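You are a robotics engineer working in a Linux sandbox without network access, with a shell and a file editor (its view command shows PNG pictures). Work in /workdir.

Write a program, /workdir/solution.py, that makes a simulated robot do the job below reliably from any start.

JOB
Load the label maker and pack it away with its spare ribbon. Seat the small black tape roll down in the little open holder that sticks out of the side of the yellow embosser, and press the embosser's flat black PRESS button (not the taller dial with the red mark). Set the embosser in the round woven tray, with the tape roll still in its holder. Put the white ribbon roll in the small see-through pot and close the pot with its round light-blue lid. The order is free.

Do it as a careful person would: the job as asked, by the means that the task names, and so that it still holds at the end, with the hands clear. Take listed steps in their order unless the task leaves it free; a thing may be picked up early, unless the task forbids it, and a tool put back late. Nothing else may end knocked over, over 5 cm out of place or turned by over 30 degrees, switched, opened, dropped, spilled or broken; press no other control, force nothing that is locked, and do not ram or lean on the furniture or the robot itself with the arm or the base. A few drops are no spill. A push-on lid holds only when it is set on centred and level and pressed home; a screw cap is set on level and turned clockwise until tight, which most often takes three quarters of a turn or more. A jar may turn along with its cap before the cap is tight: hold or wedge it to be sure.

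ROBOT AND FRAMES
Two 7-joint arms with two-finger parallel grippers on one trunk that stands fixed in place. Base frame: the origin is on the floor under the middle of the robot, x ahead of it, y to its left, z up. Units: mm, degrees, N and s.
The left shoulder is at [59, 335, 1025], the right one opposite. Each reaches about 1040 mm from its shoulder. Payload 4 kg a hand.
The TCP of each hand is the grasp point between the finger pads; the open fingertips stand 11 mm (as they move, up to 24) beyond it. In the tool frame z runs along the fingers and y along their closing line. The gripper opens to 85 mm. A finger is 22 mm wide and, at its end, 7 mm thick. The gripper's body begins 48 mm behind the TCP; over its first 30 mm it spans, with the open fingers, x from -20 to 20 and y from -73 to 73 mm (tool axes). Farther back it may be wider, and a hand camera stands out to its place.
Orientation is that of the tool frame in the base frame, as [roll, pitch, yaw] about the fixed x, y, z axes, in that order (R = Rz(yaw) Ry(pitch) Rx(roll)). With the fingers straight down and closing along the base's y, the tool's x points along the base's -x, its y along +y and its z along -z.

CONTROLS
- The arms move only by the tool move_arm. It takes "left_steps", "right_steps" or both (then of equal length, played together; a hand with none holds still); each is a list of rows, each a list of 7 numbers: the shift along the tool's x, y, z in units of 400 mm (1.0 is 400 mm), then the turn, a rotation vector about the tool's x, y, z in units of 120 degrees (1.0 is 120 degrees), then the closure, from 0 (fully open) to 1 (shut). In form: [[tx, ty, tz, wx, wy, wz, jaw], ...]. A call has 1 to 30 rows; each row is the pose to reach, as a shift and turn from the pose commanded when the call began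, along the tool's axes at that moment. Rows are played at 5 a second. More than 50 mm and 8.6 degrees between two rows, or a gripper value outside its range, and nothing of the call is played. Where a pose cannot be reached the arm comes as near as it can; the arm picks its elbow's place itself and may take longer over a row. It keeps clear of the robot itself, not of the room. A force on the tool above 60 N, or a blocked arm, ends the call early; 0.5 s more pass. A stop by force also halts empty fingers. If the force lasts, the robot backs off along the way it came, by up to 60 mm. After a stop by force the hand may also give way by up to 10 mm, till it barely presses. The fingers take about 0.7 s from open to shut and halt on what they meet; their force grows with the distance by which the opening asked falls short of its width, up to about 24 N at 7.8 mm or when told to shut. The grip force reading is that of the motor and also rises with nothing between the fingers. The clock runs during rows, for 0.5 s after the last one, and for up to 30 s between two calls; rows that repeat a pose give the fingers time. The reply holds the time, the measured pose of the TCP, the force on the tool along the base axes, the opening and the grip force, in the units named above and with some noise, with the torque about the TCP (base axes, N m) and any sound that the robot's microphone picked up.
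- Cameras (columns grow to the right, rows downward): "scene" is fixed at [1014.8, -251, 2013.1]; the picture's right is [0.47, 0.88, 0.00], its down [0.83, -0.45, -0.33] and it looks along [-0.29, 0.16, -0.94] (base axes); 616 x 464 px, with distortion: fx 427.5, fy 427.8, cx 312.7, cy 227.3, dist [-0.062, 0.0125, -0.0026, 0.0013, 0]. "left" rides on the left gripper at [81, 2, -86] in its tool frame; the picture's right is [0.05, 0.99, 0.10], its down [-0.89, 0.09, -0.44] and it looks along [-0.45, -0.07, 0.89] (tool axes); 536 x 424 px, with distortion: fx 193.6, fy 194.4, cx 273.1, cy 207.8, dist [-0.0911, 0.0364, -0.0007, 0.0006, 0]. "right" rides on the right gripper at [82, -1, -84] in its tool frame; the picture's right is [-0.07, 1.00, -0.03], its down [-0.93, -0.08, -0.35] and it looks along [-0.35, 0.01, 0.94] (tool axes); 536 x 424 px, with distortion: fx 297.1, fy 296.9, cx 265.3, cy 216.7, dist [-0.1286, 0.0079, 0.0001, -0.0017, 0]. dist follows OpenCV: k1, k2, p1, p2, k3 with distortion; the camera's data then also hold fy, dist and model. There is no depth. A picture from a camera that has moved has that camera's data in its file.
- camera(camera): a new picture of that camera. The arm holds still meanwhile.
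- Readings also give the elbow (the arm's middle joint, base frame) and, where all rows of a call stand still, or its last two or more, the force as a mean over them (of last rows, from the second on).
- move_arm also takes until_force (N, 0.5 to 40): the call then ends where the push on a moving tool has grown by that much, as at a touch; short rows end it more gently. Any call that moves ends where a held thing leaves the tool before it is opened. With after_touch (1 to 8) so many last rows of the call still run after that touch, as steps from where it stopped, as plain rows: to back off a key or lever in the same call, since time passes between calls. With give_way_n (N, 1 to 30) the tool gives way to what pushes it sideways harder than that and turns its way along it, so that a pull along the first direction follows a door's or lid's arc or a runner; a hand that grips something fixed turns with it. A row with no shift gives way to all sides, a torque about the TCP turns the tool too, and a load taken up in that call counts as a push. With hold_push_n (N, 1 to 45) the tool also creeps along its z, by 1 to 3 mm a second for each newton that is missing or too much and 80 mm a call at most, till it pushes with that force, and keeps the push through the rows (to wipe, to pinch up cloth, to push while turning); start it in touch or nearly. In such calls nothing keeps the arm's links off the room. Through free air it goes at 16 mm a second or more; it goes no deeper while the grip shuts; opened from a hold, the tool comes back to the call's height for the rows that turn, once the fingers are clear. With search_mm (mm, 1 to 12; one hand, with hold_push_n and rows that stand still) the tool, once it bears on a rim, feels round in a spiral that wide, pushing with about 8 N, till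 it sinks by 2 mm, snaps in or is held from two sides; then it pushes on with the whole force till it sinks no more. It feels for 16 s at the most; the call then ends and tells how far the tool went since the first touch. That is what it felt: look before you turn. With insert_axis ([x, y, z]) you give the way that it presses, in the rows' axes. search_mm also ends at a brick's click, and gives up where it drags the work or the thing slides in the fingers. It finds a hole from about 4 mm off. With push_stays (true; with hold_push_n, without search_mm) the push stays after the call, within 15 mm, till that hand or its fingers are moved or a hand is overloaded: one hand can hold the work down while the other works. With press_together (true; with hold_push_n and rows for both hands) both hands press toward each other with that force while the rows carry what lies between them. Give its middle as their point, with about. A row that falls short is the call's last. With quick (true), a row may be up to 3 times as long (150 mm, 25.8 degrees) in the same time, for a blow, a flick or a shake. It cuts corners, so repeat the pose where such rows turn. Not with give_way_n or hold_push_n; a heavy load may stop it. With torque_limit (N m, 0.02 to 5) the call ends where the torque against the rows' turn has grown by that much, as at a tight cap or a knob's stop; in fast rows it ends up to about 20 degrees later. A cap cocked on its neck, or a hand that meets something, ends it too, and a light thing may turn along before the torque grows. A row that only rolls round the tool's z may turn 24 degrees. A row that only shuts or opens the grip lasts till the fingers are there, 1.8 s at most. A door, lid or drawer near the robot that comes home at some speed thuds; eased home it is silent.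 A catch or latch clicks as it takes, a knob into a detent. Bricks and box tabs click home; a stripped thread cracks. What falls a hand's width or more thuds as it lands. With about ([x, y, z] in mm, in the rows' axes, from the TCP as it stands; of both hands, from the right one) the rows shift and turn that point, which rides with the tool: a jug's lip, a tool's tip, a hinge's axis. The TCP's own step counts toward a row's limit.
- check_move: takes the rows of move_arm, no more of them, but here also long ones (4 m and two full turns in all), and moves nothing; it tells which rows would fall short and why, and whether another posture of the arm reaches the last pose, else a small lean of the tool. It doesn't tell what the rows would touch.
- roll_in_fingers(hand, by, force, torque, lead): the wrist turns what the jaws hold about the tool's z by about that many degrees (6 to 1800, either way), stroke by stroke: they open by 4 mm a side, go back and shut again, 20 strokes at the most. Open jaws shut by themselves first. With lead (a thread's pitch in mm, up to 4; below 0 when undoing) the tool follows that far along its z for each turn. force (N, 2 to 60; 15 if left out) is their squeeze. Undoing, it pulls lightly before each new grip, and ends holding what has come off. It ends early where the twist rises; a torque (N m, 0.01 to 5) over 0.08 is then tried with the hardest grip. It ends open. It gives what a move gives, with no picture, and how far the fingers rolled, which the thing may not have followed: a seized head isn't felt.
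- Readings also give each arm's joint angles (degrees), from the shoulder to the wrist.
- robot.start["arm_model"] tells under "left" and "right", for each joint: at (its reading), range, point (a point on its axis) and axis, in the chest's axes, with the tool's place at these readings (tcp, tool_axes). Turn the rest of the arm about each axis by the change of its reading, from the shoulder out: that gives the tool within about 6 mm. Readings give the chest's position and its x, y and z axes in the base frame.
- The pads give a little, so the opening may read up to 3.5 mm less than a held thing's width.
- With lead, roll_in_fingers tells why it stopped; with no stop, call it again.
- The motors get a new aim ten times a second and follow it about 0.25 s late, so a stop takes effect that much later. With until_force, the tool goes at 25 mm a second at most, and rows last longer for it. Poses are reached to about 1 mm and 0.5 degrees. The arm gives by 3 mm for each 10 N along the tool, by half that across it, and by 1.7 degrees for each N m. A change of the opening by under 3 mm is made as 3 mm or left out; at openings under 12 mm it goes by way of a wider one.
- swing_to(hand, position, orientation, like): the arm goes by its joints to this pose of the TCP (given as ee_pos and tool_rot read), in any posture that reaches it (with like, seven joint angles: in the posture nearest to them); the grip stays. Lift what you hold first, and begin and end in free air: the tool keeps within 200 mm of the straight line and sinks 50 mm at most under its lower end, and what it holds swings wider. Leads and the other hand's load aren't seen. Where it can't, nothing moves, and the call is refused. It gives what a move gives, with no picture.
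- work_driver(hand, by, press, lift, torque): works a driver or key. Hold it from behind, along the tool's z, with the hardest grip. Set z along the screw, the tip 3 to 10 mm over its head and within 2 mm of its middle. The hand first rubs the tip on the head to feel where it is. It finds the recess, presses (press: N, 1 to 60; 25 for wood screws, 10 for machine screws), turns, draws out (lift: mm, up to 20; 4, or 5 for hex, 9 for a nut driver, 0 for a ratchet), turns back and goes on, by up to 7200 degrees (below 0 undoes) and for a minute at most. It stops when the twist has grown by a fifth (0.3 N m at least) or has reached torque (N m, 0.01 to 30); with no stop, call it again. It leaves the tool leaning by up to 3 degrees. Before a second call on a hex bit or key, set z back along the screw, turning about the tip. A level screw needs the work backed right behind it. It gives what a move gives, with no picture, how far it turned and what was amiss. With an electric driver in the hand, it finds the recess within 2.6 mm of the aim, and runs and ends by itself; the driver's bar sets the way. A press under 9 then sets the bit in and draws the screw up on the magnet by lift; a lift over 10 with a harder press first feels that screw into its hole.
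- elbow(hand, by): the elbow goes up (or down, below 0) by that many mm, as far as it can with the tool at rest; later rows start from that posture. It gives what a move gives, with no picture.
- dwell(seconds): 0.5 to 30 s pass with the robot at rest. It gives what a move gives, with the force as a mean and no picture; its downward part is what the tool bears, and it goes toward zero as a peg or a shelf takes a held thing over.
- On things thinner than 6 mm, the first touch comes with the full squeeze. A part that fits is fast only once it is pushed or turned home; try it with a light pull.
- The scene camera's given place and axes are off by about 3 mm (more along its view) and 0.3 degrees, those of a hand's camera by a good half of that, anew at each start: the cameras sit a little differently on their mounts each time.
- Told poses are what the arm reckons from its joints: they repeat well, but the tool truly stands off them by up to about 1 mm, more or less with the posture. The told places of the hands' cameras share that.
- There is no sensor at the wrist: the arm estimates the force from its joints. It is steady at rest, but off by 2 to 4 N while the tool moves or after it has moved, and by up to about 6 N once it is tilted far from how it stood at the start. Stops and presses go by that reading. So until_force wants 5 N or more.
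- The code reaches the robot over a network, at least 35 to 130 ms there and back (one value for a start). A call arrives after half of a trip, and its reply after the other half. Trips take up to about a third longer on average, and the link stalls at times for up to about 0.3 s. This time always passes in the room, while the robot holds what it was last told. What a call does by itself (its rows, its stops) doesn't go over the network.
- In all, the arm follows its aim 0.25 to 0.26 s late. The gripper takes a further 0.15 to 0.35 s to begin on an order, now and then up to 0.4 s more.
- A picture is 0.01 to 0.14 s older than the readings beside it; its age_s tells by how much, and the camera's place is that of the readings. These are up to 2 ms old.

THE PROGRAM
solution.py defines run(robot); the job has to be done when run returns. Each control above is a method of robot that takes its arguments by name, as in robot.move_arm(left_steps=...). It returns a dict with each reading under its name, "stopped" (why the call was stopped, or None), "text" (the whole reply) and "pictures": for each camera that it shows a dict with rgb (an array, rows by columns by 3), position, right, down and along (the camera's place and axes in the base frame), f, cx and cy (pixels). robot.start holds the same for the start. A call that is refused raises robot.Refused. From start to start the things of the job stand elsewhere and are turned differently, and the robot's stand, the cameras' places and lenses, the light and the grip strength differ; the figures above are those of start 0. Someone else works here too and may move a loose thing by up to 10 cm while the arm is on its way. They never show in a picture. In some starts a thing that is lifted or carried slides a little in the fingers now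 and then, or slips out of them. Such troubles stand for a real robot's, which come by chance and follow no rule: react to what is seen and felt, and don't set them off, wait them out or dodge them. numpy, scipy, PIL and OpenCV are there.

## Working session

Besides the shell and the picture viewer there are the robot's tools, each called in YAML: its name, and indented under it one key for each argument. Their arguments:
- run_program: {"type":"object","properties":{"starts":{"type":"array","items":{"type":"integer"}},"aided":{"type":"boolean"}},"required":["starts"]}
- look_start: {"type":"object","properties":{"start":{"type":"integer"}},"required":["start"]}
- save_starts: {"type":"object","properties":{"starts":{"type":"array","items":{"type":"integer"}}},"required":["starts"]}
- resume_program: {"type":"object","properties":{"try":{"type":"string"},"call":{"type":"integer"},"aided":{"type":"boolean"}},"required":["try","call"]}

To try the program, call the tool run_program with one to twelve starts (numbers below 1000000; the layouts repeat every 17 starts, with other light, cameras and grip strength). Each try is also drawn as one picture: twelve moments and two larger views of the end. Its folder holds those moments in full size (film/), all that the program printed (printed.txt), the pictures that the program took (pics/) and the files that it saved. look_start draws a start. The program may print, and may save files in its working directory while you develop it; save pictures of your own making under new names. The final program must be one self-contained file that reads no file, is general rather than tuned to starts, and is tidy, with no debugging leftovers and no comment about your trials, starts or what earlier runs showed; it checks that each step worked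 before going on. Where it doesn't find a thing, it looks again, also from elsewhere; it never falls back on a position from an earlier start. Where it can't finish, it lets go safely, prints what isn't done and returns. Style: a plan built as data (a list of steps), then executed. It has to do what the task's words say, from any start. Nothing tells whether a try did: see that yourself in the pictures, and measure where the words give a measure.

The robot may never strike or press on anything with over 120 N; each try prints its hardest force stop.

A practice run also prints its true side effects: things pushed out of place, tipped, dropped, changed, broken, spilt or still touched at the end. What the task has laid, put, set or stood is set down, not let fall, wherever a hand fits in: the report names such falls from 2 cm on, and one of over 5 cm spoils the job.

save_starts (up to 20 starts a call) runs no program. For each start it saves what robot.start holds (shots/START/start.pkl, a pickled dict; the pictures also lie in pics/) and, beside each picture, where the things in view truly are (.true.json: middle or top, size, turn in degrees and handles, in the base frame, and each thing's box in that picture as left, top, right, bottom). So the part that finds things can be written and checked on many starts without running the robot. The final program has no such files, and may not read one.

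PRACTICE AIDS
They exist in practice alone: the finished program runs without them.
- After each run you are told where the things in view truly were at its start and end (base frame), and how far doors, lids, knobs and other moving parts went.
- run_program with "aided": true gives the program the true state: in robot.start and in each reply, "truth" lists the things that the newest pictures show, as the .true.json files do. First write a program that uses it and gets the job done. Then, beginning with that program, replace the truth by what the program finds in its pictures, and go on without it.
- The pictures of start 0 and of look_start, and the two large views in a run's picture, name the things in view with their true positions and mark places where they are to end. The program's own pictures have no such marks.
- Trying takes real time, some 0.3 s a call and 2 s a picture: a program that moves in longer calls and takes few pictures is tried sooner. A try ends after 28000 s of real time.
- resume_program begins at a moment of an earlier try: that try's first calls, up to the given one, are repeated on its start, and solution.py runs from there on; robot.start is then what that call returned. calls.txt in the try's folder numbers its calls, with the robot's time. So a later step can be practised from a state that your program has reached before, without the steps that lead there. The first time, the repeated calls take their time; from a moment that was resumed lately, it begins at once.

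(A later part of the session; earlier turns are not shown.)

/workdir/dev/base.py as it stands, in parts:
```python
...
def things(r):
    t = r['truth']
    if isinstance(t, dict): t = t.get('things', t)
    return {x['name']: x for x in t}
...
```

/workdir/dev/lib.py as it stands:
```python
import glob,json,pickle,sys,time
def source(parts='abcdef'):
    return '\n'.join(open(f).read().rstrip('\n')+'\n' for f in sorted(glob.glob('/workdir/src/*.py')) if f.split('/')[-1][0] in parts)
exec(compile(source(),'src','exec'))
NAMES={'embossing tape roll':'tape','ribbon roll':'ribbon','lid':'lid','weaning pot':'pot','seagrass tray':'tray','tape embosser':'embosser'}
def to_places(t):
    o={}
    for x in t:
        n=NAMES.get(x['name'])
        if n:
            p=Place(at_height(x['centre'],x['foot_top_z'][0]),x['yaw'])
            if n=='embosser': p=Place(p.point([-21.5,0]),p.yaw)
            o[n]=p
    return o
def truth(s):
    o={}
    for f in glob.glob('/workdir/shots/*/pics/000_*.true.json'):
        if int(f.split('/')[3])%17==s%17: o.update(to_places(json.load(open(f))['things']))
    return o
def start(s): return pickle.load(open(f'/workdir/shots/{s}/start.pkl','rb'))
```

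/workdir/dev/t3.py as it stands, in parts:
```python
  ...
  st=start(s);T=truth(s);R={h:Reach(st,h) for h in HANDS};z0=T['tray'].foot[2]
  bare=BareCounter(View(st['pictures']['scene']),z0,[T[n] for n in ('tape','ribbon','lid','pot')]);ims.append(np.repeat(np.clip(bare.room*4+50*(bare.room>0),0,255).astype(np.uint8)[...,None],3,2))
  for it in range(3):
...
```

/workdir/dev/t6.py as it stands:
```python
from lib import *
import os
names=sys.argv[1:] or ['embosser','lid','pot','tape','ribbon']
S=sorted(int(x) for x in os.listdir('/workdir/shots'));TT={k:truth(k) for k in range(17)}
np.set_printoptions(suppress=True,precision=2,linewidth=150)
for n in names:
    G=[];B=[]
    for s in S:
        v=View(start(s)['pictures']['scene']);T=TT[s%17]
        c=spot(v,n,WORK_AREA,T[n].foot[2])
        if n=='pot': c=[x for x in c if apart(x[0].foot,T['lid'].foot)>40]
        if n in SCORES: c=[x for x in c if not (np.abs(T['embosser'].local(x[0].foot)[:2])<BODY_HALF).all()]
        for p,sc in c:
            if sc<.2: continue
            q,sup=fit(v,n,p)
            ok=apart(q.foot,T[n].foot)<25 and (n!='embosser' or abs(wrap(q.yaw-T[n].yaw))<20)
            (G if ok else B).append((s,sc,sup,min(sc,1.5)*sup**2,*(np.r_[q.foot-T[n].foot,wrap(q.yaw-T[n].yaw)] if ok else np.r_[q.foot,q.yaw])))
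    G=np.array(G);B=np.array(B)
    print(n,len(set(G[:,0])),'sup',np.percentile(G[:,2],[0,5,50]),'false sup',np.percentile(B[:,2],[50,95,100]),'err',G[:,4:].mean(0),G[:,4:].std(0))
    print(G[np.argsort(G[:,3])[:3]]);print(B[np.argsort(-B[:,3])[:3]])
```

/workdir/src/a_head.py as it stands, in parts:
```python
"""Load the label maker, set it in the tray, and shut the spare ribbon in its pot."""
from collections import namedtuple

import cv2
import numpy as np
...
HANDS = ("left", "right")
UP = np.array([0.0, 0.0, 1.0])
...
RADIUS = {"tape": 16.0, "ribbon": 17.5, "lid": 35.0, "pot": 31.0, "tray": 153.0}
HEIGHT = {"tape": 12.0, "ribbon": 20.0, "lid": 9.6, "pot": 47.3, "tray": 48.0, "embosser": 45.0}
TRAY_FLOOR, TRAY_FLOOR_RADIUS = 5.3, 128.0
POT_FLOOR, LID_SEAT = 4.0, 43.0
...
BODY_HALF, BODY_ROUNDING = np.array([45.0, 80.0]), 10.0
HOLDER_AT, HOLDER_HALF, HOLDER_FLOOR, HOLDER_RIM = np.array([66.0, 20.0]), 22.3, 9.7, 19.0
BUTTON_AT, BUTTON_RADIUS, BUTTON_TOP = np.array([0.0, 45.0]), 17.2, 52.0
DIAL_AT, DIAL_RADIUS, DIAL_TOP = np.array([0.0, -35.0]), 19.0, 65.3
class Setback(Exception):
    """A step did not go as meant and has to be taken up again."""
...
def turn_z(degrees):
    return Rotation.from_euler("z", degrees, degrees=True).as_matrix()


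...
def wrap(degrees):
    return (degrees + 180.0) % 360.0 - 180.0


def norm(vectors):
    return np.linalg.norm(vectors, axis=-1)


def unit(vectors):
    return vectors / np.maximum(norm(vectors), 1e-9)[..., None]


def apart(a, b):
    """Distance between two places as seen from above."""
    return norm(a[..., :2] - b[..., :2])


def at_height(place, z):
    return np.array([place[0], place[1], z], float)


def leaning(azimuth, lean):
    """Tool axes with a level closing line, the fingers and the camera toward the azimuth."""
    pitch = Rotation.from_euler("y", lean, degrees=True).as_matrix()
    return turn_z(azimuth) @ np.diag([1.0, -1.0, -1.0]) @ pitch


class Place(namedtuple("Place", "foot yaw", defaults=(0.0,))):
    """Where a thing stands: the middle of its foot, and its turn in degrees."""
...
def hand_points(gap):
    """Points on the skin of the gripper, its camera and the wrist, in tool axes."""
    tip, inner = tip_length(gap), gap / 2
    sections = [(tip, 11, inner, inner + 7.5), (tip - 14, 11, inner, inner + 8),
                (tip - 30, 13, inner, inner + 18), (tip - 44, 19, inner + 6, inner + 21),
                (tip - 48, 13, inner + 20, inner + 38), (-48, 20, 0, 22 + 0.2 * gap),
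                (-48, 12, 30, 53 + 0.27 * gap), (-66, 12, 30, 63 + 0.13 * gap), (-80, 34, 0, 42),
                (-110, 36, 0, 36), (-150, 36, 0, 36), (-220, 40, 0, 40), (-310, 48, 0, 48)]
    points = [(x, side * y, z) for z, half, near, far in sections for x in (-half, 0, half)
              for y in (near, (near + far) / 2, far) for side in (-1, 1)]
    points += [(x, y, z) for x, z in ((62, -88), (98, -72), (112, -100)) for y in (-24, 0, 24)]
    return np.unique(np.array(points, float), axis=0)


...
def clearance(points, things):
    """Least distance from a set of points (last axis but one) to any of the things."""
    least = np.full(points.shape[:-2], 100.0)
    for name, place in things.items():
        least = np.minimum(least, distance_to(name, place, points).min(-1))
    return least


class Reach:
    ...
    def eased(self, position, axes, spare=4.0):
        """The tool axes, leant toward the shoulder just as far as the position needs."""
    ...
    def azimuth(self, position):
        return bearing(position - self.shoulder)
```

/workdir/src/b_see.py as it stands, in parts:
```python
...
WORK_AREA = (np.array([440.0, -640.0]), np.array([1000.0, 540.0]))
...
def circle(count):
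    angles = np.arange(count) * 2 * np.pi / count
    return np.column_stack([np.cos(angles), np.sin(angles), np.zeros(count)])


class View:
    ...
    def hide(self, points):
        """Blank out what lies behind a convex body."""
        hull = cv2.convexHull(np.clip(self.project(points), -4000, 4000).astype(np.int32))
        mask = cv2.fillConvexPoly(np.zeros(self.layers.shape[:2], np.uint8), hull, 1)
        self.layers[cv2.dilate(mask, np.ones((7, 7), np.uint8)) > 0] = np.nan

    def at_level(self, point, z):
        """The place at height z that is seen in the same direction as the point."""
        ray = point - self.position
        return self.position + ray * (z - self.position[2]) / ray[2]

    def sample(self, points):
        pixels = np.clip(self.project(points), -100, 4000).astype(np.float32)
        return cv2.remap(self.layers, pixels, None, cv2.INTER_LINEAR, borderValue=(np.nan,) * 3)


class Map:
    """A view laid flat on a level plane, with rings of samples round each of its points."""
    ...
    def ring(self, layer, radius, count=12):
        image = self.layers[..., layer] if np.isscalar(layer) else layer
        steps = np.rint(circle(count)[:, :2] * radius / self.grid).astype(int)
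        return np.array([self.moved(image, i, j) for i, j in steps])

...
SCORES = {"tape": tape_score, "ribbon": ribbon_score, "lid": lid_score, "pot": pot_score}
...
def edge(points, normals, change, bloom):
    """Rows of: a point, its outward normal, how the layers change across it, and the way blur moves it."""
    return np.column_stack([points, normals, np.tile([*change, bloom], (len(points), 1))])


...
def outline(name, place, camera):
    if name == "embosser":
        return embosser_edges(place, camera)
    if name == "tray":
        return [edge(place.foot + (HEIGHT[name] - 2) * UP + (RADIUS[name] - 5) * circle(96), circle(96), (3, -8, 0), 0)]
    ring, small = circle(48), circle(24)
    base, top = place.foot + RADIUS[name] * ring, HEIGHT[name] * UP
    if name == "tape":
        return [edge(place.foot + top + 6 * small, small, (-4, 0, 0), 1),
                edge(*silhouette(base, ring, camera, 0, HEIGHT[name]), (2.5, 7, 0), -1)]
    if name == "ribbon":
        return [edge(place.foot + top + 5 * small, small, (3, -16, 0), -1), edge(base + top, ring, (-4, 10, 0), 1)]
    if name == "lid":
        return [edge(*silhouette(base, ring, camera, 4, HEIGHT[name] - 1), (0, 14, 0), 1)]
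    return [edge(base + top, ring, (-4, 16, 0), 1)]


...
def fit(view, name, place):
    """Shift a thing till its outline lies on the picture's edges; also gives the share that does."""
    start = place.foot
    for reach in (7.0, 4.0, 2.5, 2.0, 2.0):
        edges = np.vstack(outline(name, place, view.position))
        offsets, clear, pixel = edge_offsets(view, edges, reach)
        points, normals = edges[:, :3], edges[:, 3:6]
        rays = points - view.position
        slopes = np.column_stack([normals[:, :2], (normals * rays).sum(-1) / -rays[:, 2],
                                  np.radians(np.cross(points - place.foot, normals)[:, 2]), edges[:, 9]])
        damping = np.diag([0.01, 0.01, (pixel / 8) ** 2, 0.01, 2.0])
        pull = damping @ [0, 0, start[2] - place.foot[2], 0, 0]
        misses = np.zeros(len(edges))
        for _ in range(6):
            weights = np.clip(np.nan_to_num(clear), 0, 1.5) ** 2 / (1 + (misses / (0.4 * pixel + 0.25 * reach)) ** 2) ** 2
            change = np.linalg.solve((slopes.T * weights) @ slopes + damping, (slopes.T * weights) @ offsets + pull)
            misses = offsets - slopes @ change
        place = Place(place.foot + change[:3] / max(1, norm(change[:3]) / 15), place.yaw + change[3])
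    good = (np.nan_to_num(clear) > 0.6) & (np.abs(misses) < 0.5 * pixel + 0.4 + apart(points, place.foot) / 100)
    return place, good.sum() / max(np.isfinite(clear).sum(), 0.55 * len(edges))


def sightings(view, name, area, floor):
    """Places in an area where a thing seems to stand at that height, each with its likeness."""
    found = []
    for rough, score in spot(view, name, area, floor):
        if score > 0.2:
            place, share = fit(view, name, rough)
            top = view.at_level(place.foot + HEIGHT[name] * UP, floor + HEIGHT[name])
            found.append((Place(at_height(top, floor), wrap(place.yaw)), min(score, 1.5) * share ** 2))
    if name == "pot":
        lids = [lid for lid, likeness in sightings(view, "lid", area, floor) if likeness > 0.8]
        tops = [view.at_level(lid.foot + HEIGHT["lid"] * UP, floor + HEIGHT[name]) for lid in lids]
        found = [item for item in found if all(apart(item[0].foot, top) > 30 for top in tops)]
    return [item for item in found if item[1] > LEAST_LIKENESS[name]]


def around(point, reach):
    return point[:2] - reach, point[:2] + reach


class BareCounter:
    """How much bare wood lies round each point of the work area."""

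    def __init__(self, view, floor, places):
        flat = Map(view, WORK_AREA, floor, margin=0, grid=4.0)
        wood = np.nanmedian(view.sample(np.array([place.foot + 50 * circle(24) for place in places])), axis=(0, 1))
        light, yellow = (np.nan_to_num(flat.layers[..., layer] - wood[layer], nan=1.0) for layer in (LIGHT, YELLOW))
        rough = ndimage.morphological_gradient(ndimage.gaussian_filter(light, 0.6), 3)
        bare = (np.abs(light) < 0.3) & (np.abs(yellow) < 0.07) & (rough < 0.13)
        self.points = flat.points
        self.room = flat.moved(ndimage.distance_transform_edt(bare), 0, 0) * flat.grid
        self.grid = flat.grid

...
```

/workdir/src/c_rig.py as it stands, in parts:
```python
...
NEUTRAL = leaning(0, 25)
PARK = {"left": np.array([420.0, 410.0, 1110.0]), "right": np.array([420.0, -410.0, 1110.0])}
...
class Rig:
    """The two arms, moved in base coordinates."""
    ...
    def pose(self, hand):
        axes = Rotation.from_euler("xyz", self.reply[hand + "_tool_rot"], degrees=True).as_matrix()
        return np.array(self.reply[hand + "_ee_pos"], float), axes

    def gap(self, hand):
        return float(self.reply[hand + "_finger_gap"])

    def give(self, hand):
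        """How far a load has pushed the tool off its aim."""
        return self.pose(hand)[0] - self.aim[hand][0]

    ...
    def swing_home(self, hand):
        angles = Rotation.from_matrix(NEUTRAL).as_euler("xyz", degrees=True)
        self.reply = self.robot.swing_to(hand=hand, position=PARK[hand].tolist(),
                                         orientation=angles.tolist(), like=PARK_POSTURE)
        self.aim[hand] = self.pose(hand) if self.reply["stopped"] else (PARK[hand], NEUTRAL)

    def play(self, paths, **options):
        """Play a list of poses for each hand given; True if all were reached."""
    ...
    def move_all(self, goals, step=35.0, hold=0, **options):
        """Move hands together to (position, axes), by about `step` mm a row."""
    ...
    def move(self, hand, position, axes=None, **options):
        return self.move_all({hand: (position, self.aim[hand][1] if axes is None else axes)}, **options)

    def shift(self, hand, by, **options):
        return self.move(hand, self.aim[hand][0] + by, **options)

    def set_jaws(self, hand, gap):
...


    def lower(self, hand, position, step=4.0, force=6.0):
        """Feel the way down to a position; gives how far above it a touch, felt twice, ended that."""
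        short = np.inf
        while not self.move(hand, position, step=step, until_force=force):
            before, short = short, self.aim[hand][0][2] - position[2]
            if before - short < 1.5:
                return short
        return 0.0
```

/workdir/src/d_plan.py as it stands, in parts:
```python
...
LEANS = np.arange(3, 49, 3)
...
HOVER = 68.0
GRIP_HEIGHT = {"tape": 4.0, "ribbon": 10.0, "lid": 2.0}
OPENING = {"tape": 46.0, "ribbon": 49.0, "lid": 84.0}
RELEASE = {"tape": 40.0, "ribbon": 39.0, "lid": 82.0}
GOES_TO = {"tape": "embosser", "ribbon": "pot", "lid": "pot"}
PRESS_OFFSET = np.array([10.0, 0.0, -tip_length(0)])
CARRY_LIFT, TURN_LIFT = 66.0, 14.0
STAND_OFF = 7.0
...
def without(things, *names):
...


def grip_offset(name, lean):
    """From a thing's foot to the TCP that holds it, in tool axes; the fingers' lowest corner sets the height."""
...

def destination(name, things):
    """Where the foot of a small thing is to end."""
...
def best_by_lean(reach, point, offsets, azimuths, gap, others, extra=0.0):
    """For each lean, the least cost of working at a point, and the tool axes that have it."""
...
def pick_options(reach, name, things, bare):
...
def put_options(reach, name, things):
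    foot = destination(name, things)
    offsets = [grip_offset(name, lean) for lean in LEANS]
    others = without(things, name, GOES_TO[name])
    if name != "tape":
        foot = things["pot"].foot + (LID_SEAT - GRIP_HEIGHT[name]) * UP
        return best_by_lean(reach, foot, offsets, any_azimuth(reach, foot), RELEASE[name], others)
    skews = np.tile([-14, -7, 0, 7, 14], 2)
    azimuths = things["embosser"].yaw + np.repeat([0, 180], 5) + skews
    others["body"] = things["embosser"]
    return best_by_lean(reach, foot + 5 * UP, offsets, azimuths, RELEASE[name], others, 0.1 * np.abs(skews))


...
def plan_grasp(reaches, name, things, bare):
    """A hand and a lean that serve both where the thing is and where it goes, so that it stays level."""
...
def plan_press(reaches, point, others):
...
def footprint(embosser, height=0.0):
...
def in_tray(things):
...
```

View /workdir/dev/g.png

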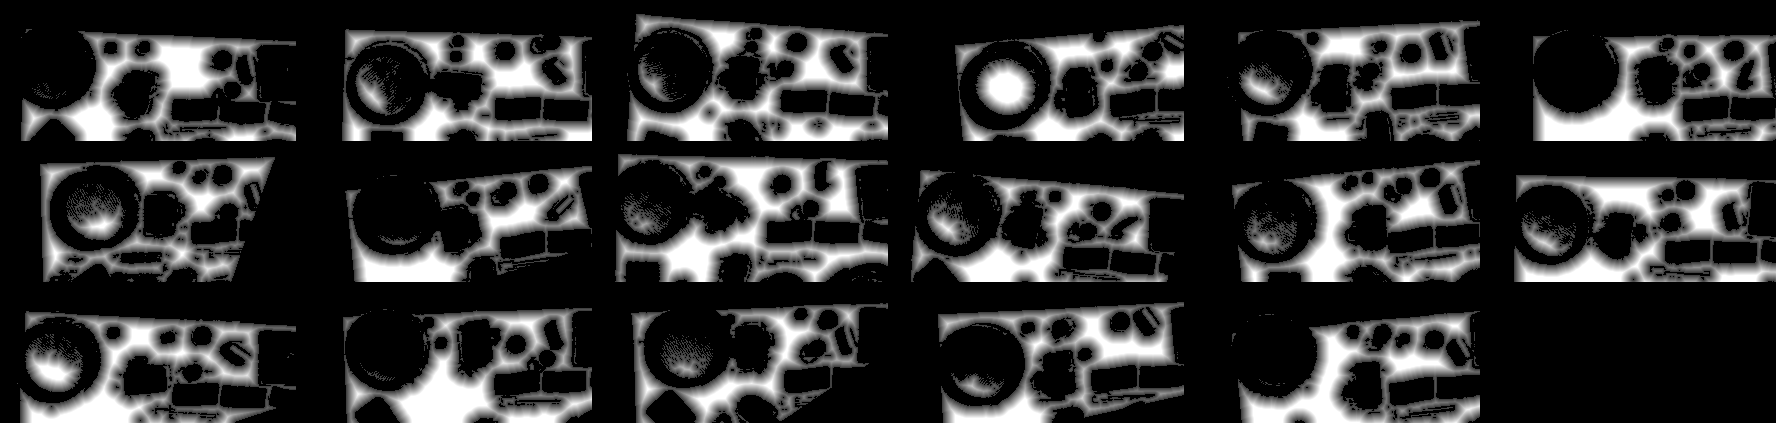

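```bash
cd /workdir && python - <<'E'
s=open('src/a_head.py').read()
s=s.replace('''    sections = [(tip, 11, inner, inner + 7.5), (tip - 14, 11, inner, inner + 8),
''','''    sections = [(tip, 11, inner, inner + 7.5), (tip - 14, 11, inner, inner + 8), (tip - 23, 12, inner, inner + 13),
''')
open('src/a_head.py','w').write(s)
s=open('src/d_plan.py').read()
s=s.replace('''    return best_by_lean(reach, foot + 5 * UP, offsets, azimuths, RELEASE[name], others, 0.1 * np.abs(skews))''','''    extra = 0.1 * np.abs(skews) + np.repeat([12, 0], 5)  # from over the body, the hand hides the embosser
    return best_by_lean(reach, foot + 5 * UP, offsets, azimuths, RELEASE[name], others, extra)''')
open('src/d_plan.py','w').write(s)
s=open('src/b_see.py').read()
s=s.replace('''    def at_level(self''','''    def placed_like(self, other):
        """This picture as if taken from where the other one was: for what rides with the camera."""
        view = copy.copy(self)
        view.position, view.axes = other.position, other.axes
        return view

    def at_level(self''')
open('src/b_see.py','w').write(s)
s=open('src/a_head.py').read()
s=s.replace("from collections import namedtuple","import copy\nfrom collections import namedtuple")
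open('src/a_head.py','w').write(s)
E
cat > src/e_job.py <<'E'


# ---------------------------------------------------------------- the job

USUAL_COUNTER_HEIGHT = 900.0  # only where the search by touch begins
TRAVEL_HEIGHT = 125.0
SQUEEZE = 12.0
THINGS = ("tray", "embosser", "lid", "pot", "tape", "ribbon")
LOOKOUTS = [("left", (620, 330)), ("left", (760, 300)), ("left", (760, 100)), ("left", (600, 100)),
            ("right", (600, -100)), ("right", (760, -100)), ("right", (780, -330)), ("right", (640, -330))]

Hold = namedtuple("Hold", "hand name lean position axes foot view seen")


class Job:
    """What is known of the things, and the actions that change it."""

    def __init__(self, robot):
        self.rig = Rig(robot)
        self.floor, self.floor_felt = USUAL_COUNTER_HEIGHT, False
        self.things = {}
        self.scene_places = {}
        self.scene_error = np.zeros(3)
        self.mirages = []
        self.bare = None
        self.held = None
        self.clicked = self.snapped = False

    # Getting about

    def rise(self):
        """Lift every hand that is among the things straight up."""
        goals = {}
        for hand, (position, axes) in self.rig.aim.items():
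            top = at_height(position, self.floor + TRAVEL_HEIGHT)
            if position[2] < top[2] - 15:
                goals[hand] = top, self.rig.reach[hand].eased(top, axes)
        if goals:
            self.rig.move_all(goals, step=18)

    def park(self, hands=HANDS):
        self.rise()
        goals = {hand: (PARK[hand], NEUTRAL) for hand in hands if norm(self.rig.aim[hand][0] - PARK[hand]) > 20}
        if goals and not self.rig.move_all(goals):
            for hand in goals:
                self.rig.swing_home(hand)

    def get_ready(self):
        for hand in HANDS:
            self.rig.swing_home(hand)

    def is_ready(self):
        return all(norm(self.rig.pose(hand)[0] - PARK[hand]) < 20 for hand in HANDS)

    def go(self, hand, position, axes, step=35.0):
        if not self.rig.move(hand, position, self.rig.reach[hand].eased(position, axes), step=step):
            raise Setback(f"the {hand} arm fell short of a pose")

    def look_down(self, hand, point, axes, height=TRAVEL_HEIGHT):
        """A picture from straight above a point, where no error of height shifts what is seen."""
        self.park([other for other in HANDS if other != hand])
        position, leant = point, axes
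        for _ in range(3):
            position = at_height(point - leant @ self.rig.mount[hand], self.floor + height)
            leant = self.rig.reach[hand].eased(position, axes)
        self.go(hand, position, axes)
        return self.rig.view(hand)

    # Finding things

    def support(self, name, point):
        """The height of what a thing would rest on at a point."""
        tray, embosser, pot = (self.things.get(other) for other in ("tray", "embosser", "pot"))
        heights = [self.floor]
        if tray and name != "tray" and apart(point, tray.foot) < TRAY_FLOOR_RADIUS + 8:
            heights.append(self.floor + TRAY_FLOOR)
        if embosser and name in GOES_TO:
            local = embosser.local(point)[:2]
            if np.all(np.abs(local) < BODY_HALF):
                heights.append(embosser.foot[2] + HEIGHT["embosser"])
            elif np.all(np.abs(local - HOLDER_AT) < HOLDER_HALF):
                heights.append(embosser.foot[2] + (HOLDER_FLOOR if norm(local - HOLDER_AT) < 5 else HOLDER_RIM - 3))
        if pot and name in GOES_TO and apart(point, pot.foot) < RADIUS["pot"] - 3:
            heights.append(pot.foot[2] + (LID_SEAT if name == "lid" else POT_FLOOR))
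        return max(heights)

    def recognise(self, view, name, area, level, near=None):
        """The likeliest place of a thing in a view, set down on what lies under it; None if it isn't seen."""
        best, highest = None, 0.0
        for place, likeness in sightings(view, name, area, level):
            top = place.foot + HEIGHT[name] * UP
            if name in SCORES and "embosser" in self.things:
                knobs = [self.things["embosser"].point(*knob) for knob in ((BUTTON_AT, BUTTON_TOP), (DIAL_AT, DIAL_TOP))]
                if any(apart(view.at_level(knob, top[2]), top) < 26 for knob in knobs):
                    continue
            if near is not None:
                likeness /= 1 + apart(place.foot, near) / 100
            likeness /= 3 ** sum(other == name and apart(spot_, top) < 25 for other, spot_ in self.mirages)
            if likeness > highest:
                z = self.support(name, top)
                best, highest = Place(at_height(view.at_level(top, z + HEIGHT[name]), z), place.yaw), likeness
        return best

    def survey(self):
        """With the arms drawn back, bring all places up to date from the scene camera."""
        self.park()
        view = self.rig.view("scene")
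        view.position += self.scene_error
        for name in THINGS:
            known = self.things.get(name)
            hidden = name in ("pot", "ribbon") and known and self.is_placed("lid")
            if hidden or (self.held and self.held.name == name):
                continue
            if known and self.recognise(view, name, around(known.foot, 20), known.foot[2]):
                continue
            place = self.recognise(view, name, WORK_AREA, self.floor)
            if place:
                self.things[name] = self.scene_places[name] = place
        self.bare = BareCounter(view, self.floor, self.things)

    def where(self, name):
        """A thing's place; one that isn't known is sought with the scene camera, then with the hands' cameras."""
        if name not in self.things:
            self.survey()
        for hand, point in LOOKOUTS:
            if name in self.things:
                break
            point = at_height(point, self.floor)
            view = self.look_down(hand, point, leaning(self.rig.reach[hand].azimuth(point), 25), height=200)
            place = self.recognise(view, name, around(point, 190), self.floor)
            if place:
                self.things[name] = place
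        if name not in self.things:
            raise Setback(f"the {name} is nowhere to be seen")
        return self.things[name]

    def update(self, view, name):
        """Take a thing's place from a hand's picture; gives how far off the former one was."""
        former = self.things[name]
        place = self.recognise(view, name, around(former.foot, 110), former.foot[2], near=former.foot)
        if place is None:
            self.mirages.append((name, self.things.pop(name).foot))
            raise Setback(f"the {name} is not where it was")
        self.things[name] = place
        return apart(place.foot, former.foot) + abs(wrap(place.yaw - former.yaw))

    def inspect(self, name, height=TRAVEL_HEIGHT):
        """Look at a thing from above with the nearer hand."""
        for _ in range(3):
            point = self.where(name).foot
            hand = min(HANDS, key=lambda hand: apart(self.rig.reach[hand].shoulder, point))
            self.rig.jaws[hand] = 85.0
            axes = leaning(self.rig.reach[hand].azimuth(point), 15)
            if self.update(self.look_down(hand, point, axes, height), name) < 35:
                return
        raise Setback(f"the {name} doesn't stay put")

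    def free_spot(self, reach, near):
        """A bare piece of the counter within easy reach."""
        points = at_height(np.zeros(2), self.floor) + self.bare.points * [1, 1, 0]
        room = np.minimum(self.bare.room, clearance(points[:, :, None], self.things) - 5)
        if "tray" in self.things:
            room = np.minimum(room, apart(points, self.things["tray"].foot) - RADIUS["tray"] - 5)
        merit = (np.minimum(room, 45) - 0.02 * apart(points, near)
                 - 0.15 * np.maximum(apart(points, reach.shoulder) - 720, 0))
        return points[np.unravel_index(merit.argmax(), merit.shape)]

    def feel_counter(self):
        hand = "left"
        reach = self.rig.reach[hand]
        point = self.free_spot(reach, reach.shoulder)
        axes = plan_press({hand: reach}, point, self.things).axes
        touching = point + axes @ PRESS_OFFSET
        self.rig.jaws[hand] = 0.0
        self.go(hand, touching + 90 * UP, axes)
        early = self.rig.lower(hand, touching + 20 * UP, axes, step=8)
        short = self.rig.lower(hand, touching - 30 * UP, step=3) if not early else 0
        if not 8 < short < 50:
            raise Setback("the counter was not felt")
        self.floor += self.rig.pose(hand)[0][2] - touching[2] - 0.5
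        self.floor_felt = True
        self.things = {}

    # The embosser

    def carry_embosser(self):
        """It is wider than the jaws open, so both hands press it between their shut fingers."""
        self.inspect("tray", height=190)
        self.inspect("embosser")
        errors = [self.things[name].foot - self.scene_places.pop(name).foot
                  for name in ("tray", "embosser") if name in self.scene_places]
        self.correct_scene([error for error in errors if norm(error) < 22])
        for _ in range(4):
            if in_tray(self.things):
                return
            carry = plan_carry(self.rig.reach, self.things, self.bare)
            if carry.goal is None:
                raise Setback("there is no way to hold the embosser")
            if self.stand_over_embosser(carry):
                self.move_embosser(carry)
                self.inspect("embosser")

    def correct_scene(self, errors):
        """Take the scene camera's offset out of the places that only it has given."""
        if errors:
            error = np.mean(errors, axis=0) * [1, 1, 0]
            self.scene_error += error
            for name, place in self.scene_places.items():
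                if self.things.get(name) is place:
                    self.things[name] = Place(place.foot + error, place.yaw)

    @staticmethod
    def hold_poses(carry, place, off, up=0.0):
        turn = turn_z(place.yaw)
        return {hand: (place.foot + turn @ (position + off * normal) + up * UP, turn @ axes)
                for hand, (position, axes, normal) in carry.holds.items()}

    def stand_over_embosser(self, carry):
        """Bring both hands above their holds; False if the embosser is no longer under them."""
        rig = self.rig
        self.rise()
        rig.jaws = dict.fromkeys(HANDS, 0.0)
        for off, up in ((60, 95), (STAND_OFF, CARRY_LIFT)):
            poses = self.hold_poses(carry, self.things["embosser"], off, up)
            if not rig.move_all({hand: (at, rig.reach[hand].eased(at, axes)) for hand, (at, axes) in poses.items()}):
                raise Setback("the arms fell short of the embosser")
        planned = self.things["embosser"]
        if self.update(rig.view("right"), "embosser") > 8:
            return False
        self.things["embosser"] = planned
        return True

    def check_squeeze(self, carry, place):
        turn = turn_z(place.yaw)
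        given = np.mean([self.rig.give(hand) @ turn @ hold[2] for hand, hold in carry.holds.items()])
        if abs(given - SQUEEZE) > SQUEEZE / 2:
            self.rig.move_all({hand: (position + (given + STAND_OFF) * turn @ carry.holds[hand][2], axes)
                               for hand, (position, axes) in self.rig.aim.items()}, step=5)
            raise Setback("the embosser is not between the hands")

    def glide(self, carry, start, end):
        """Move the raised embosser level from over one place to over another."""
        turn = wrap(end.yaw - start.yaw)
        count = int(max(apart(start.foot, end.foot) / 14, abs(turn) / 2.5)) + 1
        way = [self.hold_poses(carry, Place(start.foot + share * (end.foot - start.foot), start.yaw + share * turn),
                               -SQUEEZE, carry.lift) for share in np.linspace(0, 1, count + 1)[1:]]
        if not self.rig.play({hand: [poses[hand] for poses in way] for hand in HANDS}):
            return False
        self.check_squeeze(carry, end)
        return True

    def move_embosser(self, carry):
        rig, source, goal = self.rig, self.things["embosser"], carry.goal
        if not rig.move_all(self.hold_poses(carry, source, STAND_OFF), step=6, until_force=8):
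            if not rig.move_all(self.hold_poses(carry, source, STAND_OFF), step=3, until_force=8):
                raise Setback("something is in the way beside the embosser")
        rig.move_all(self.hold_poses(carry, source, -SQUEEZE), step=2.5, hold=1)
        self.check_squeeze(carry, source)
        rig.move_all(self.hold_poses(carry, source, -SQUEEZE, carry.lift), step=8)
        self.check_squeeze(carry, source)
        above = Place(at_height(goal.foot, source.foot[2]), goal.yaw)
        if not self.glide(carry, source, above):
            goal = source
        elif goal.foot[2] > source.foot[2] and not self.tray_is_under(Place(above.foot + carry.lift * UP, goal.yaw)):
            self.glide(carry, above, source)
            goal = source
        rig.move_all(self.hold_poses(carry, Place(at_height(goal.foot, source.foot[2]), goal.yaw), -SQUEEZE, carry.lift),
                     step=12)
        rig.move_all(self.hold_poses(carry, goal, -SQUEEZE, 12), step=8)
        rig.move_all(self.hold_poses(carry, goal, -SQUEEZE, -1), step=3, hold=1)
        rig.move_all(self.hold_poses(carry, goal, STAND_OFF - 2, 1), step=3)
        rig.move_all(self.hold_poses(carry, goal, STAND_OFF, 50), step=12)
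        self.things["embosser"] = goal

    def tray_is_under(self, embosser):
        view = self.rig.view("right")
        view.hide(np.vstack([footprint(embosser), footprint(embosser, HEIGHT["embosser"])]))
        planned = self.things["tray"]
        seen = self.recognise(view, "tray", around(planned.foot, 110), self.floor, near=planned.foot)
        return seen is not None and apart(seen.foot, planned.foot) < 12

    def embosser_in_tray(self):
        return {"tray", "embosser"} <= set(self.things) and in_tray(self.things)

    # The small things

    def is_placed(self, name):
        if (self.held and self.held.name == name) or not {name, GOES_TO[name]} <= set(self.things):
            return False
        slack = {"tape": 5.0, "ribbon": 18.0, "lid": 5.0}[name]
        return apart(self.things[name].foot, destination(name, self.things)) < slack

    def pick_up(self, name):
        if self.held:
            return
        rig = self.rig
        for _ in range(3):
            self.where(GOES_TO[name])
            point = self.where(name).foot
            _, hand, lean, axes = plan_grasp(rig.reach, name, self.things, self.bare)
            rig.jaws[hand] = OPENING[name]
            if self.update(self.look_down(hand, point, axes), name) < 15:
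                break
        if self.is_placed(name):
            return
        place = self.things[name]
        position = place.foot + axes @ grip_offset(name, lean)
        self.go(hand, position + max(self.floor + HOVER - place.foot[2], 25) * UP, axes)
        if rig.lower(hand, position, axes, step=6, force=7) > 3:
            raise Setback(f"something is in the way at the {name}")
        view = rig.view(hand)
        seen, share = fit(view, name, place)
        if share < 0.5 or apart(view.at_level(seen.foot, place.foot[2]), place.foot) > 6:
            raise Setback(f"the {name} is not between the fingers")
        self.held = Hold(hand, name, lean, rig.pose(hand)[0], axes, place.foot, view, seen)
        rig.set_jaws(hand, 0.0)
        self.check_grip()

    def check_grip(self):
        hold = self.held
        if abs(self.rig.gap(hold.hand) - 2 * RADIUS[hold.name]) > 5:
            self.held = None
            self.rig.set_jaws(hold.hand, OPENING[hold.name])
            del self.things[hold.name]
            raise Setback(f"the {hold.name} is not in the fingers")

    def held_offset(self, view):
        """From the held thing's foot to the TCP, in tool axes, as a picture shows it now."""
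        hold = self.held
        self.check_grip()
        now, share = fit(view.placed_like(hold.view), hold.name, hold.seen)
        if share < 0.5 or norm(now.foot - hold.seen.foot) > 9:
            self.set_aside()
            raise Setback(f"the {hold.name} has shifted in the fingers")
        return (hold.position - hold.foot - (now.foot - hold.seen.foot)) @ hold.axes

    def put_in_place(self, name):
        if not self.held:
            return
        rig, hand, target = self.rig, self.held.hand, GOES_TO[name]
        for _ in range(3):
            self.where(target)
            cost, axes = (part[LEANS == self.held.lean][0] for part in put_options(rig.reach[hand], name, self.things))
            if cost > 60:
                self.set_aside()
                raise Setback(f"the {target} calls for another grasp")
            view = self.look_down(hand, destination(name, self.things), axes)
            offset = self.held_offset(view)
            self.hide_held(view, offset)
            if self.update(view, target) < 15:
                break
        goal = destination(name, self.things)
        position = goal + axes @ offset
        self.go(hand, position + (self.floor + HOVER - goal[2]) * UP, axes, step=20)
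        self.check_grip()
        {"tape": self.lower_tape, "ribbon": self.lower_ribbon, "lid": self.lower_lid}[name](hand, position, axes)
        self.held = None
        self.things[name] = Place(goal)
        rig.set_jaws(hand, RELEASE[name])
        rig.shift(hand, 15 * UP, step=5)
        self.rise()
        rig.jaws[hand] = 85.0
        view = self.look_down(hand, goal, axes)
        if name != "lid":
            self.update(view, target)
        self.update(view, name)

    def hide_held(self, view, offset):
        hold = self.held
        position, axes = self.rig.pose(hold.hand)
        rim = RADIUS[hold.name] * circle(16)
        view.hide(position + (np.vstack([rim, rim + HEIGHT[hold.name] * UP]) @ hold.axes - offset) @ axes.T)

    def lower_tape(self, hand, seated, axes):
        """The fingers don't fit into the holder: they stop just over its rim, with the roll's foot inside."""
        last = seated + (HOLDER_RIM - HOLDER_FLOOR - GRIP_HEIGHT["tape"] + 0.5) * UP
        if self.rig.lower(hand, last + 9 * UP, axes, step=6) or self.rig.lower(hand, last, step=2) > 2.5:
            raise Setback("the tape roll met something above its holder")

    def lower_ribbon(self, hand, seated, axes):
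        """As deep as the fingers fit into the pot."""
        entering = HEIGHT["pot"] - POT_FLOOR
        self.rig.move(hand, seated + (entering + 4) * UP, axes, step=8)
        if self.rig.lower(hand, seated + UP, step=2.5, force=5) > entering - 3:
            raise Setback("the ribbon roll met the pot's rim")
        self.rig.shift(hand, 2 * UP)

    def lower_lid(self, hand, seated, axes):
        self.rig.heard = ""
        self.rig.move(hand, seated + 12 * UP, axes, step=6)
        if not self.rig.lower(hand, seated - 12 * UP, step=2, force=5):
            del self.things["pot"]
            raise Setback("the lid met no pot")
        self.snapped = "snap" in self.rig.heard

    def set_aside(self):
        """Set the held thing down on a bare piece of the counter."""
        rig, hold = self.rig, self.held
        reach = rig.reach[hold.hand]
        self.things.pop(hold.name, None)
        self.things[hold.name] = place = Place(self.free_spot(reach, hold.foot))
        axes = pick_options(reach, hold.name, self.things, self.bare)[1][LEANS == hold.lean][0]
        position = place.foot + axes @ grip_offset(hold.name, hold.lean)
        self.rise()
        self.go(hold.hand, at_height(position, self.floor + TRAVEL_HEIGHT), axes)
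        rig.lower(hold.hand, position, axes, step=5)
        self.held = None
        rig.set_jaws(hold.hand, OPENING[hold.name])

    # Pressing

    def press(self, name, locate, sound):
        """Push straight down on a point of a thing, harder and harder; True once the sound is heard."""
        rig = self.rig
        others = without(self.things, "embosser", "tape") if name == "embosser" else without(self.things, "lid", "pot")
        for _ in range(3):
            point = locate(self.where(name))
            _, hand, _, axes = plan_press(rig.reach, point, others)
            rig.jaws[hand] = 85.0
            if self.update(self.look_down(hand, point, axes), name) < 15:
                break
        touching = locate(self.things[name]) + axes @ PRESS_OFFSET
        rig.jaws[hand] = 0.0
        self.go(hand, touching + 30 * UP, axes, step=15)
        if rig.lower(hand, touching + 4 * UP, axes, step=6):
            raise Setback(f"something stands above the {name}")
        rig.heard = ""
        for depth in range(5, 43, 4):
            pressed = rig.move(hand, touching - depth * UP, step=3)
            if sound in rig.heard or not pressed or rig.pose(hand)[0][2] < touching[2] - 8:
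                break
        rig.move(hand, touching + 20 * UP, step=8)
        return sound in rig.heard

    def press_button(self):
        self.clicked = self.press("embosser", lambda place: place.point(BUTTON_AT, BUTTON_TOP), "click")

    def press_lid(self):
        if self.is_placed("lid") and not self.snapped:
            self.snapped = self.press("lid", lambda place: place.foot + HEIGHT["lid"] * UP, "snap")

    def pot_is_closed(self):
        return self.snapped and self.is_placed("lid")

    def let_go(self):
        if self.held:
            self.set_aside()
        self.park()
E
cat > src/f_run.py <<'E'


# ---------------------------------------------------------------- the plan

Step = namedtuple("Step", "outcome actions check needs")
ATTEMPTS = 6


def build_plan(job):
    """The steps: what each brings about, its actions, the check that it did, and the step that it builds on."""
    ready = Step("the arms are ready", [job.get_ready], job.is_ready, None)
    counter = Step("the counter's height is known", [job.survey, job.feel_counter, job.survey],
                   lambda: job.floor_felt, ready)
    tray = Step("the embosser stands in the tray", [job.carry_embosser], job.embosser_in_tray, counter)
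    tape = Step("the tape roll sits in its holder", [partial(job.pick_up, "tape"), partial(job.put_in_place, "tape")],
                partial(job.is_placed, "tape"), counter)
    button = Step("the PRESS button has been pressed", [job.press_button], lambda: job.clicked, tape)
    ribbon = Step("the ribbon roll lies in the pot",
                  [partial(job.pick_up, "ribbon"), partial(job.put_in_place, "ribbon")],
                  partial(job.is_placed, "ribbon"), counter)
    lid = Step("the pot is closed with its lid",
               [partial(job.pick_up, "lid"), partial(job.put_in_place, "lid"), job.press_lid],
               job.pot_is_closed, ribbon)
    return [ready, counter, tray, tape, button, ribbon, lid]


def attempt(actions, troubles):
    try:
        for action in actions:
            action()
    except troubles as trouble:
        print(f"Setback: {trouble}")
        return False
    return True


def run(robot):
    job = Job(robot)
    troubles = (Setback, robot.Refused)
    plan = build_plan(job)
    done = []
    for step in plan:
        if step.needs is None or step.needs in done:
            for count in range(ATTEMPTS):
                fresh_look = [job.survey] if count and job.floor_felt else []
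                if attempt(fresh_look + step.actions, troubles) and step.check():
                    done.append(step)
                    break
            else:
                attempt([job.let_go], troubles)
    attempt([job.let_go, job.survey], troubles)
    for step in plan:
        print(f"{'Done' if step in done and step.check() else 'Not done'}: {step.outcome}")
E
python - <<'E'
s=open('/workdir/src/a_head.py').read()
s=s.replace("from collections import namedtuple\n","from collections import namedtuple\nfrom functools import partial\n")
open('/workdir/src/a_head.py','w').write(s)
s=open('/workdir/src/c_rig.py').read()
s=s.replace("def lower(self, hand, position, step=4.0, force=6.0):","def lower(self, hand, position, axes=None, step=4.0, force=6.0):").replace("while not self.move(hand, position, step=step, until_force=force):","while not self.move(hand, position, axes, step=step, until_force=force):")
open('/workdir/src/c_rig.py','w').write(s)
s=open('/workdir/src/b_see.py').read()
s=s.replace('''    def __init__(self, view, floor, places):
        flat = Map(view, WORK_AREA, floor, margin=0, grid=4.0)
        wood = np.nanmedian(view.sample(np.array([place.foot + 50 * circle(24) for place in places])), axis=(0, 1))
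''','''    def __init__(self, view, floor, things):
        flat = Map(view, WORK_AREA, floor, margin=0, grid=4.0)
        beside = [place.foot + 50 * circle(24) for name, place in things.items() if name in SCORES]
        wood = np.nanmedian(view.sample(np.array(beside)) if beside else flat.layers, axis=(0, 1))
''')
open('/workdir/src/b_see.py','w').write(s)
E
cat > dev/aid.py <<'E'


# ======== development wrappers
import traceback, json as _json
np.set_printoptions(suppress=True, precision=1, linewidth=200)
NAMES={'embossing tape roll':'tape','ribbon roll':'ribbon','lid':'lid','weaning pot':'pot','seagrass tray':'tray','tape embosser':'embosser'}
RAW={};TRUE={};LOG=[];N=[0];JOB=[None]
def take_truth(t):
    RAW.clear()
    for x in t or []:
        n=NAMES.get(x['name'])
        if n:
            RAW[n]=x
            p=Place(at_height(x['centre'],x['foot_top_z'][0]),x['yaw'] if n=='embosser' else 0.)
            if n=='embosser': p=Place(p.point([-21.5,0]),p.yaw)
            if n in TRUE and apart(TRUE[n].foot,p.foot)>3: print(f'      ~ {n} now {p.foot} (was {TRUE[n].foot}) tilt {x.get("tilt")}')
            TRUE[n]=p
class Spy:
    def __init__(s,r): s._r=r;s.start=r.start;s.Refused=r.Refused;take_truth(r.start.get('truth'))
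    def __getattr__(s,k):
        f=getattr(s._r,k)
        def g(**kw):
            N[0]+=1;r=f(**kw)
            if k=='camera': take_truth(r.get('truth'));r['pictures'][kw['camera']]['id']=f"{N[0]:03d}_{kw['camera']}"
            else:
                x=[l[:150] for l in r['text'].split('\n') if not l.startswith(('left_','right_','time','chest','stopped','truth')) and 'joints allow' not in l and l.strip()]
                hs=[h for h in HANDS if h+'_steps' in kw]
                if r['stopped'] or any('heard' in l or 'reach' in l for l in x): print(f"    #{N[0]} t{r['time_s']}",(r['stopped'] or '')[:130],x,[(r[h+'_ee_pos'],r[h+'_wrist_force'],r[h+'_finger_gap']) for h in hs])
            return r
        return g
def wrapm(cls,name,after=None):
    f=getattr(cls,name)
    def g(self,*a,**k):
        if after is None: print(f"#{N[0]} t{self.rig.reply['time_s']} {name}",*[x for x in a if isinstance(x,str)])
        r=f(self,*a,**k)
        if after: after(self,r,*a,**k)
        return r
    setattr(cls,name,g)
for m in ('survey','feel_counter','carry_embosser','move_embosser','pick_up','put_in_place','press','set_aside','inspect'):
    if hasattr(Job,m): wrapm(Job,m)
def _view(self,v,cam):
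    LOG.append(dict(kind='view',id=v.picture['id'],gap=self.gap(cam) if cam in HANDS else 0,true={k:[*p.foot,p.yaw,RAW.get(k,{}).get('tilt',-1)] for k,p in TRUE.items()}))
wrapm(Rig,'view',_view)
def _rec(self,r,view,name,area,level,near=None):
    t=TRUE.get(name);LOG.append(dict(kind='rec',id=view.picture['id'],name=name,area=np.array(area).tolist(),level=float(level)))
    if r is None: print('   ',view.picture['id'],name,'NOT SEEN',t and t.foot);return
    l=max([x[1] for x in sightings(view,name,around(r.foot,20),level)],default=0)
    print('   ',view.picture['id'],name,r.foot,f'{r.yaw:.1f} like {l:.2f}',*(['err',r.foot-t.foot,f'{wrap(r.yaw-t.yaw):.1f} tilt',RAW.get(name,{}).get('tilt')] if t else []))
wrapm(Job,'recognise',_rec)
def _off(self,r,view):
    h=self.held;now,share=fit(view.placed_like(h.view),h.name,h.seen);p,A=self.rig.pose(h.hand)
    LOG.append(dict(kind='held',id=view.picture['id'],then=h.view.picture['id'],name=h.name,foot=h.foot.tolist()))
    print('    held',h.hand,'lean',h.lean,'seen-above',h.seen.foot-h.foot,'delta',now.foot-h.seen.foot,f'share {share:.2f} offset',r,*(['true',(p-RAW[h.name]['centre'])@A+HEIGHT[h.name]/2*UP@h.axes,'tilt',RAW[h.name]['tilt']] if h.name in RAW else []))
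wrapm(Job,'held_offset',_off)
wrapm(Job,'check_squeeze',lambda s,r,*a:print('    give',[s.rig.give(h) for h in HANDS]))
wrapm(Job,'feel_counter',lambda s,r:print('    floor',round(s.floor,1),TRUE.get('tray') and TRUE['tray'].foot[2]))
wrapm(Rig,'lower',lambda s,r,h,*a,**k:print(f'    lower short {r:.1f} give',s.give(h)))
_pc=plan_carry
def plan_carry(*a):
    c=_pc(*a);print(f'    carry cost {c.cost:.0f}',c.goal,c.lift);return c
_run=run
def run(robot):
    try: _run(Spy(robot))
    except Exception: print('CRASH',traceback.format_exc())
    _json.dump(LOG,open('log.json','w'),default=float);print('calls',N[0]);print(' '*2500)
E
cat > dev/build.sh <<'E'
#!/bin/bash
cd /workdir; cat src/*.py > solution.py; [ "$1" = dev ] && cat dev/aid.py >> solution.py; python -m py_compile solution.py; rm -rf __pycache__; wc -l solution.py
E
chmod +x dev/build.sh; dev/build.sh dev; sed -i "s/z0,\[T\[n\] for n in ('tape','ribbon','lid','pot')\])/z0,T)/" dev/t3.py; cd dev; python t6.py tray embosser lid pot tape ribbon
```

```text
1370 solution.py
tray 78 sup [0.62 0.68 0.98] false sup [0.17 0.26 0.64] err [-0.52  0.55 -1.13 30.85] [ 4.4   6.59  5.49 99.82]
[[  6.     1.23   0.64   0.5    3.74  20.43  15.95 104.  ]
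 [ 55.     1.23   0.65   0.51   8.84   9.86   6.6   94.  ]
 [ 18.     1.33   0.62   0.52   0.89  14.28   5.     3.  ]]
[[  30.      1.29    0.64    0.52  710.39 -253.12  914.2    -0.  ]
 [  39.      1.28    0.64    0.52  729.41 -232.88  922.97    0.  ]
 [  21.      0.37    0.25    0.02  918.29 -486.23  899.92    0.  ]]
embosser 80 sup [0.69 0.79 0.92] false sup [0.39 0.54 0.62] err [-0.79  0.02 -6.84  0.04] [4.26 4.64 3.61 0.55]
[[78.    0.6   0.89  0.48  4.88  2.76 -4.45  1.76]
 [36.    0.89  0.84  0.64 -1.06 -1.19 -4.49  0.65]
 [ 3.    1.36  0.69  0.64  4.48 -4.45 -7.02 -0.75]]
[[ 37.     1.05   0.55   0.31 814.22 123.65 899.26  96.69]
 [ 44.     1.31   0.47   0.29 802.79 102.98 897.2   91.13]
 [ 75.     1.17   0.49   0.28 779.77 -16.11 897.31 -80.19]]
lid 80 sup [1. 1. 1.] false sup [0.44 1.   1.  ] err [-0.36 -0.75 -0.2  87.29] [ 4.21  5.3   0.16 27.24]
[[ 76.     1.26   1.     1.26   1.11  -4.17   0.09 123.  ]
 [ 36.     1.28   1.     1.28   0.69  -1.27  -0.09 109.  ]
 [ 38.     1.28   1.     1.28   0.35   5.64  -0.09  48.  ]]
[[  6.     0.78   1.     0.78 724.67 273.57 904.14  -0.  ]
 [ 22.     0.72   1.     0.72 737.86 236.86 904.78   0.  ]
 [ 30.     0.64   1.     0.64 758.07 357.76 896.03   0.  ]]
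pot 80 sup [0.79 0.87 0.99] false sup [0.48 0.67 0.73] err [-0.   -2.01  1.03 10.38] [ 3.9   5.39  0.21 93.2 ]
[[ 52.     0.83   0.92   0.7    1.74  -2.72   0.74  18.  ]
 [ 35.     0.92   0.9    0.74  -0.54 -14.79   0.89  18.  ]
 [ 78.     1.44   0.79   0.9    5.4   -0.37   0.89 -23.  ]]
[[ 27.     1.61   0.69   0.71 965.95  60.88 901.18   0.  ]
 [ 61.     1.55   0.65   0.63 977.84  52.01 900.15   0.  ]
 [  2.     1.32   0.67   0.58 949.73 -69.65 907.69   0.  ]]
tape 80 sup [0.25 0.88 1.  ] false sup [0.21 0.4  0.47] err [ -0.86   0.19  -4.51 -26.94] [  5.     4.88   1.7  104.61]
[[  28.      0.21    0.25    0.01   20.87    1.07   -0.09  180.  ]
 [  51.      0.37    1.      0.37   -2.16    9.33   -2.59  -17.  ]
 [  29.      0.46    0.97    0.43   -6.2    -2.83   -3.05 -125.  ]]
[[ 33.     0.54   0.44   0.11 833.89  30.89 905.29  -0.  ]
 [  2.     0.53   0.42   0.09 968.07 -85.92 906.96   0.  ]
 [ 34.     0.33   0.47   0.07 810.1  -30.46 903.73  -0.  ]]
ribbon 80 sup [0.9  0.94 1.  ] false sup [0.43 0.61 0.64] err [ -0.19  -0.53   0.03 -19.77] [  4.02   4.79   0.89 104.  ]
[[  67.      3.81    0.9     1.22    1.75   -4.48   -0.56  -49.  ]
 [  76.      2.78    0.92    1.26    1.05   -3.27   -0.25 -113.  ]
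 [  36.      1.48    0.93    1.28    1.31   -1.76    1.97   82.  ]]
[[ 59.     1.21   0.62   0.47 747.01 -26.06 911.37   0.  ]
 [ 47.     1.22   0.47   0.27 794.11  68.02 898.5    0.  ]
 [ 30.     0.77   0.58   0.26 788.71  74.38 898.48   0.  ]]
```

```bash
cd /workdir && python - <<'E'
s=open('src/b_see.py').read()
s=s.replace('''        return [edge(place.foot + (HEIGHT[name] - 2) * UP + (RADIUS[name] - 5) * circle(96), circle(96), (3, -8, 0), 0)]
''','''        ring = circle(96)
        rim = place.foot + (HEIGHT[name] - 2) * UP + (RADIUS[name] - 5) * ring
        inside_shows = (unit(camera - rim) * ring).sum(-1) < 0.12
        return [edge(rim[inside_shows], ring[inside_shows], (3, -8, 0), 0)]
''')
s=s.replace("for reach in (7.0, 4.0, 2.5, 2.0, 2.0):",'for reach in (16.0, 10.0, 5.0, 3.0, 3.0) if name == "tray" else (7.0, 4.0, 2.5, 2.0, 2.0):')
s=s.replace("if likeness > 0.8]","if likeness > 1.0]")
open('src/b_see.py','w').write(s)
s=open('src/e_job.py').read()
a=s.index("        errors = [self.things[name]");b=s.index("        for _ in range(4):")
s=s[:a]+"        self.correct_scene(\"embosser\")\n"+s[b:]
a=s.index("    def correct_scene");b=s.index("    @staticmethod")
s=s[:a]+'''    def correct_scene(self, name):
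        """A thing seen from close by tells the scene camera's offset, which all its other places share."""
        error = (self.things[name].foot - self.scene_places.get(name, self.things[name]).foot) * [1, 1, 0]
        if norm(error) < 20:
            self.scene_error += error
            for other, place in self.scene_places.items():
                if self.things.get(other) is place:
                    self.things[other] = Place(place.foot + error, place.yaw)
        self.scene_places = {}

'''+s[b:]
open('src/e_job.py','w').write(s)
E
dev/build.sh dev; cd dev; python t6.py tray
```

```text
1372 solution.py
tray 80 sup [0.93 0.94 0.98] false sup [0.16 0.28 0.3 ] err [-0.51 -0.92 -1.97 33.78] [  4.29   4.59   3.75 100.34]
[[  54.      0.94    0.94    0.83   -4.27    1.06   -2.57 -110.  ]
 [  13.      0.88    0.99    0.87    0.3    -3.22   -6.88  176.  ]
 [  16.      0.97    0.97    0.93   -0.95   -6.23   -3.35   69.  ]]
[[  21.      0.37    0.28    0.03  916.48 -485.7   899.89    0.  ]
 [   6.      0.34    0.3     0.03  923.42  -52.43  914.09   -0.  ]
 [  23.      0.3     0.29    0.03  908.07  -92.86  912.7    -0.  ]]
```

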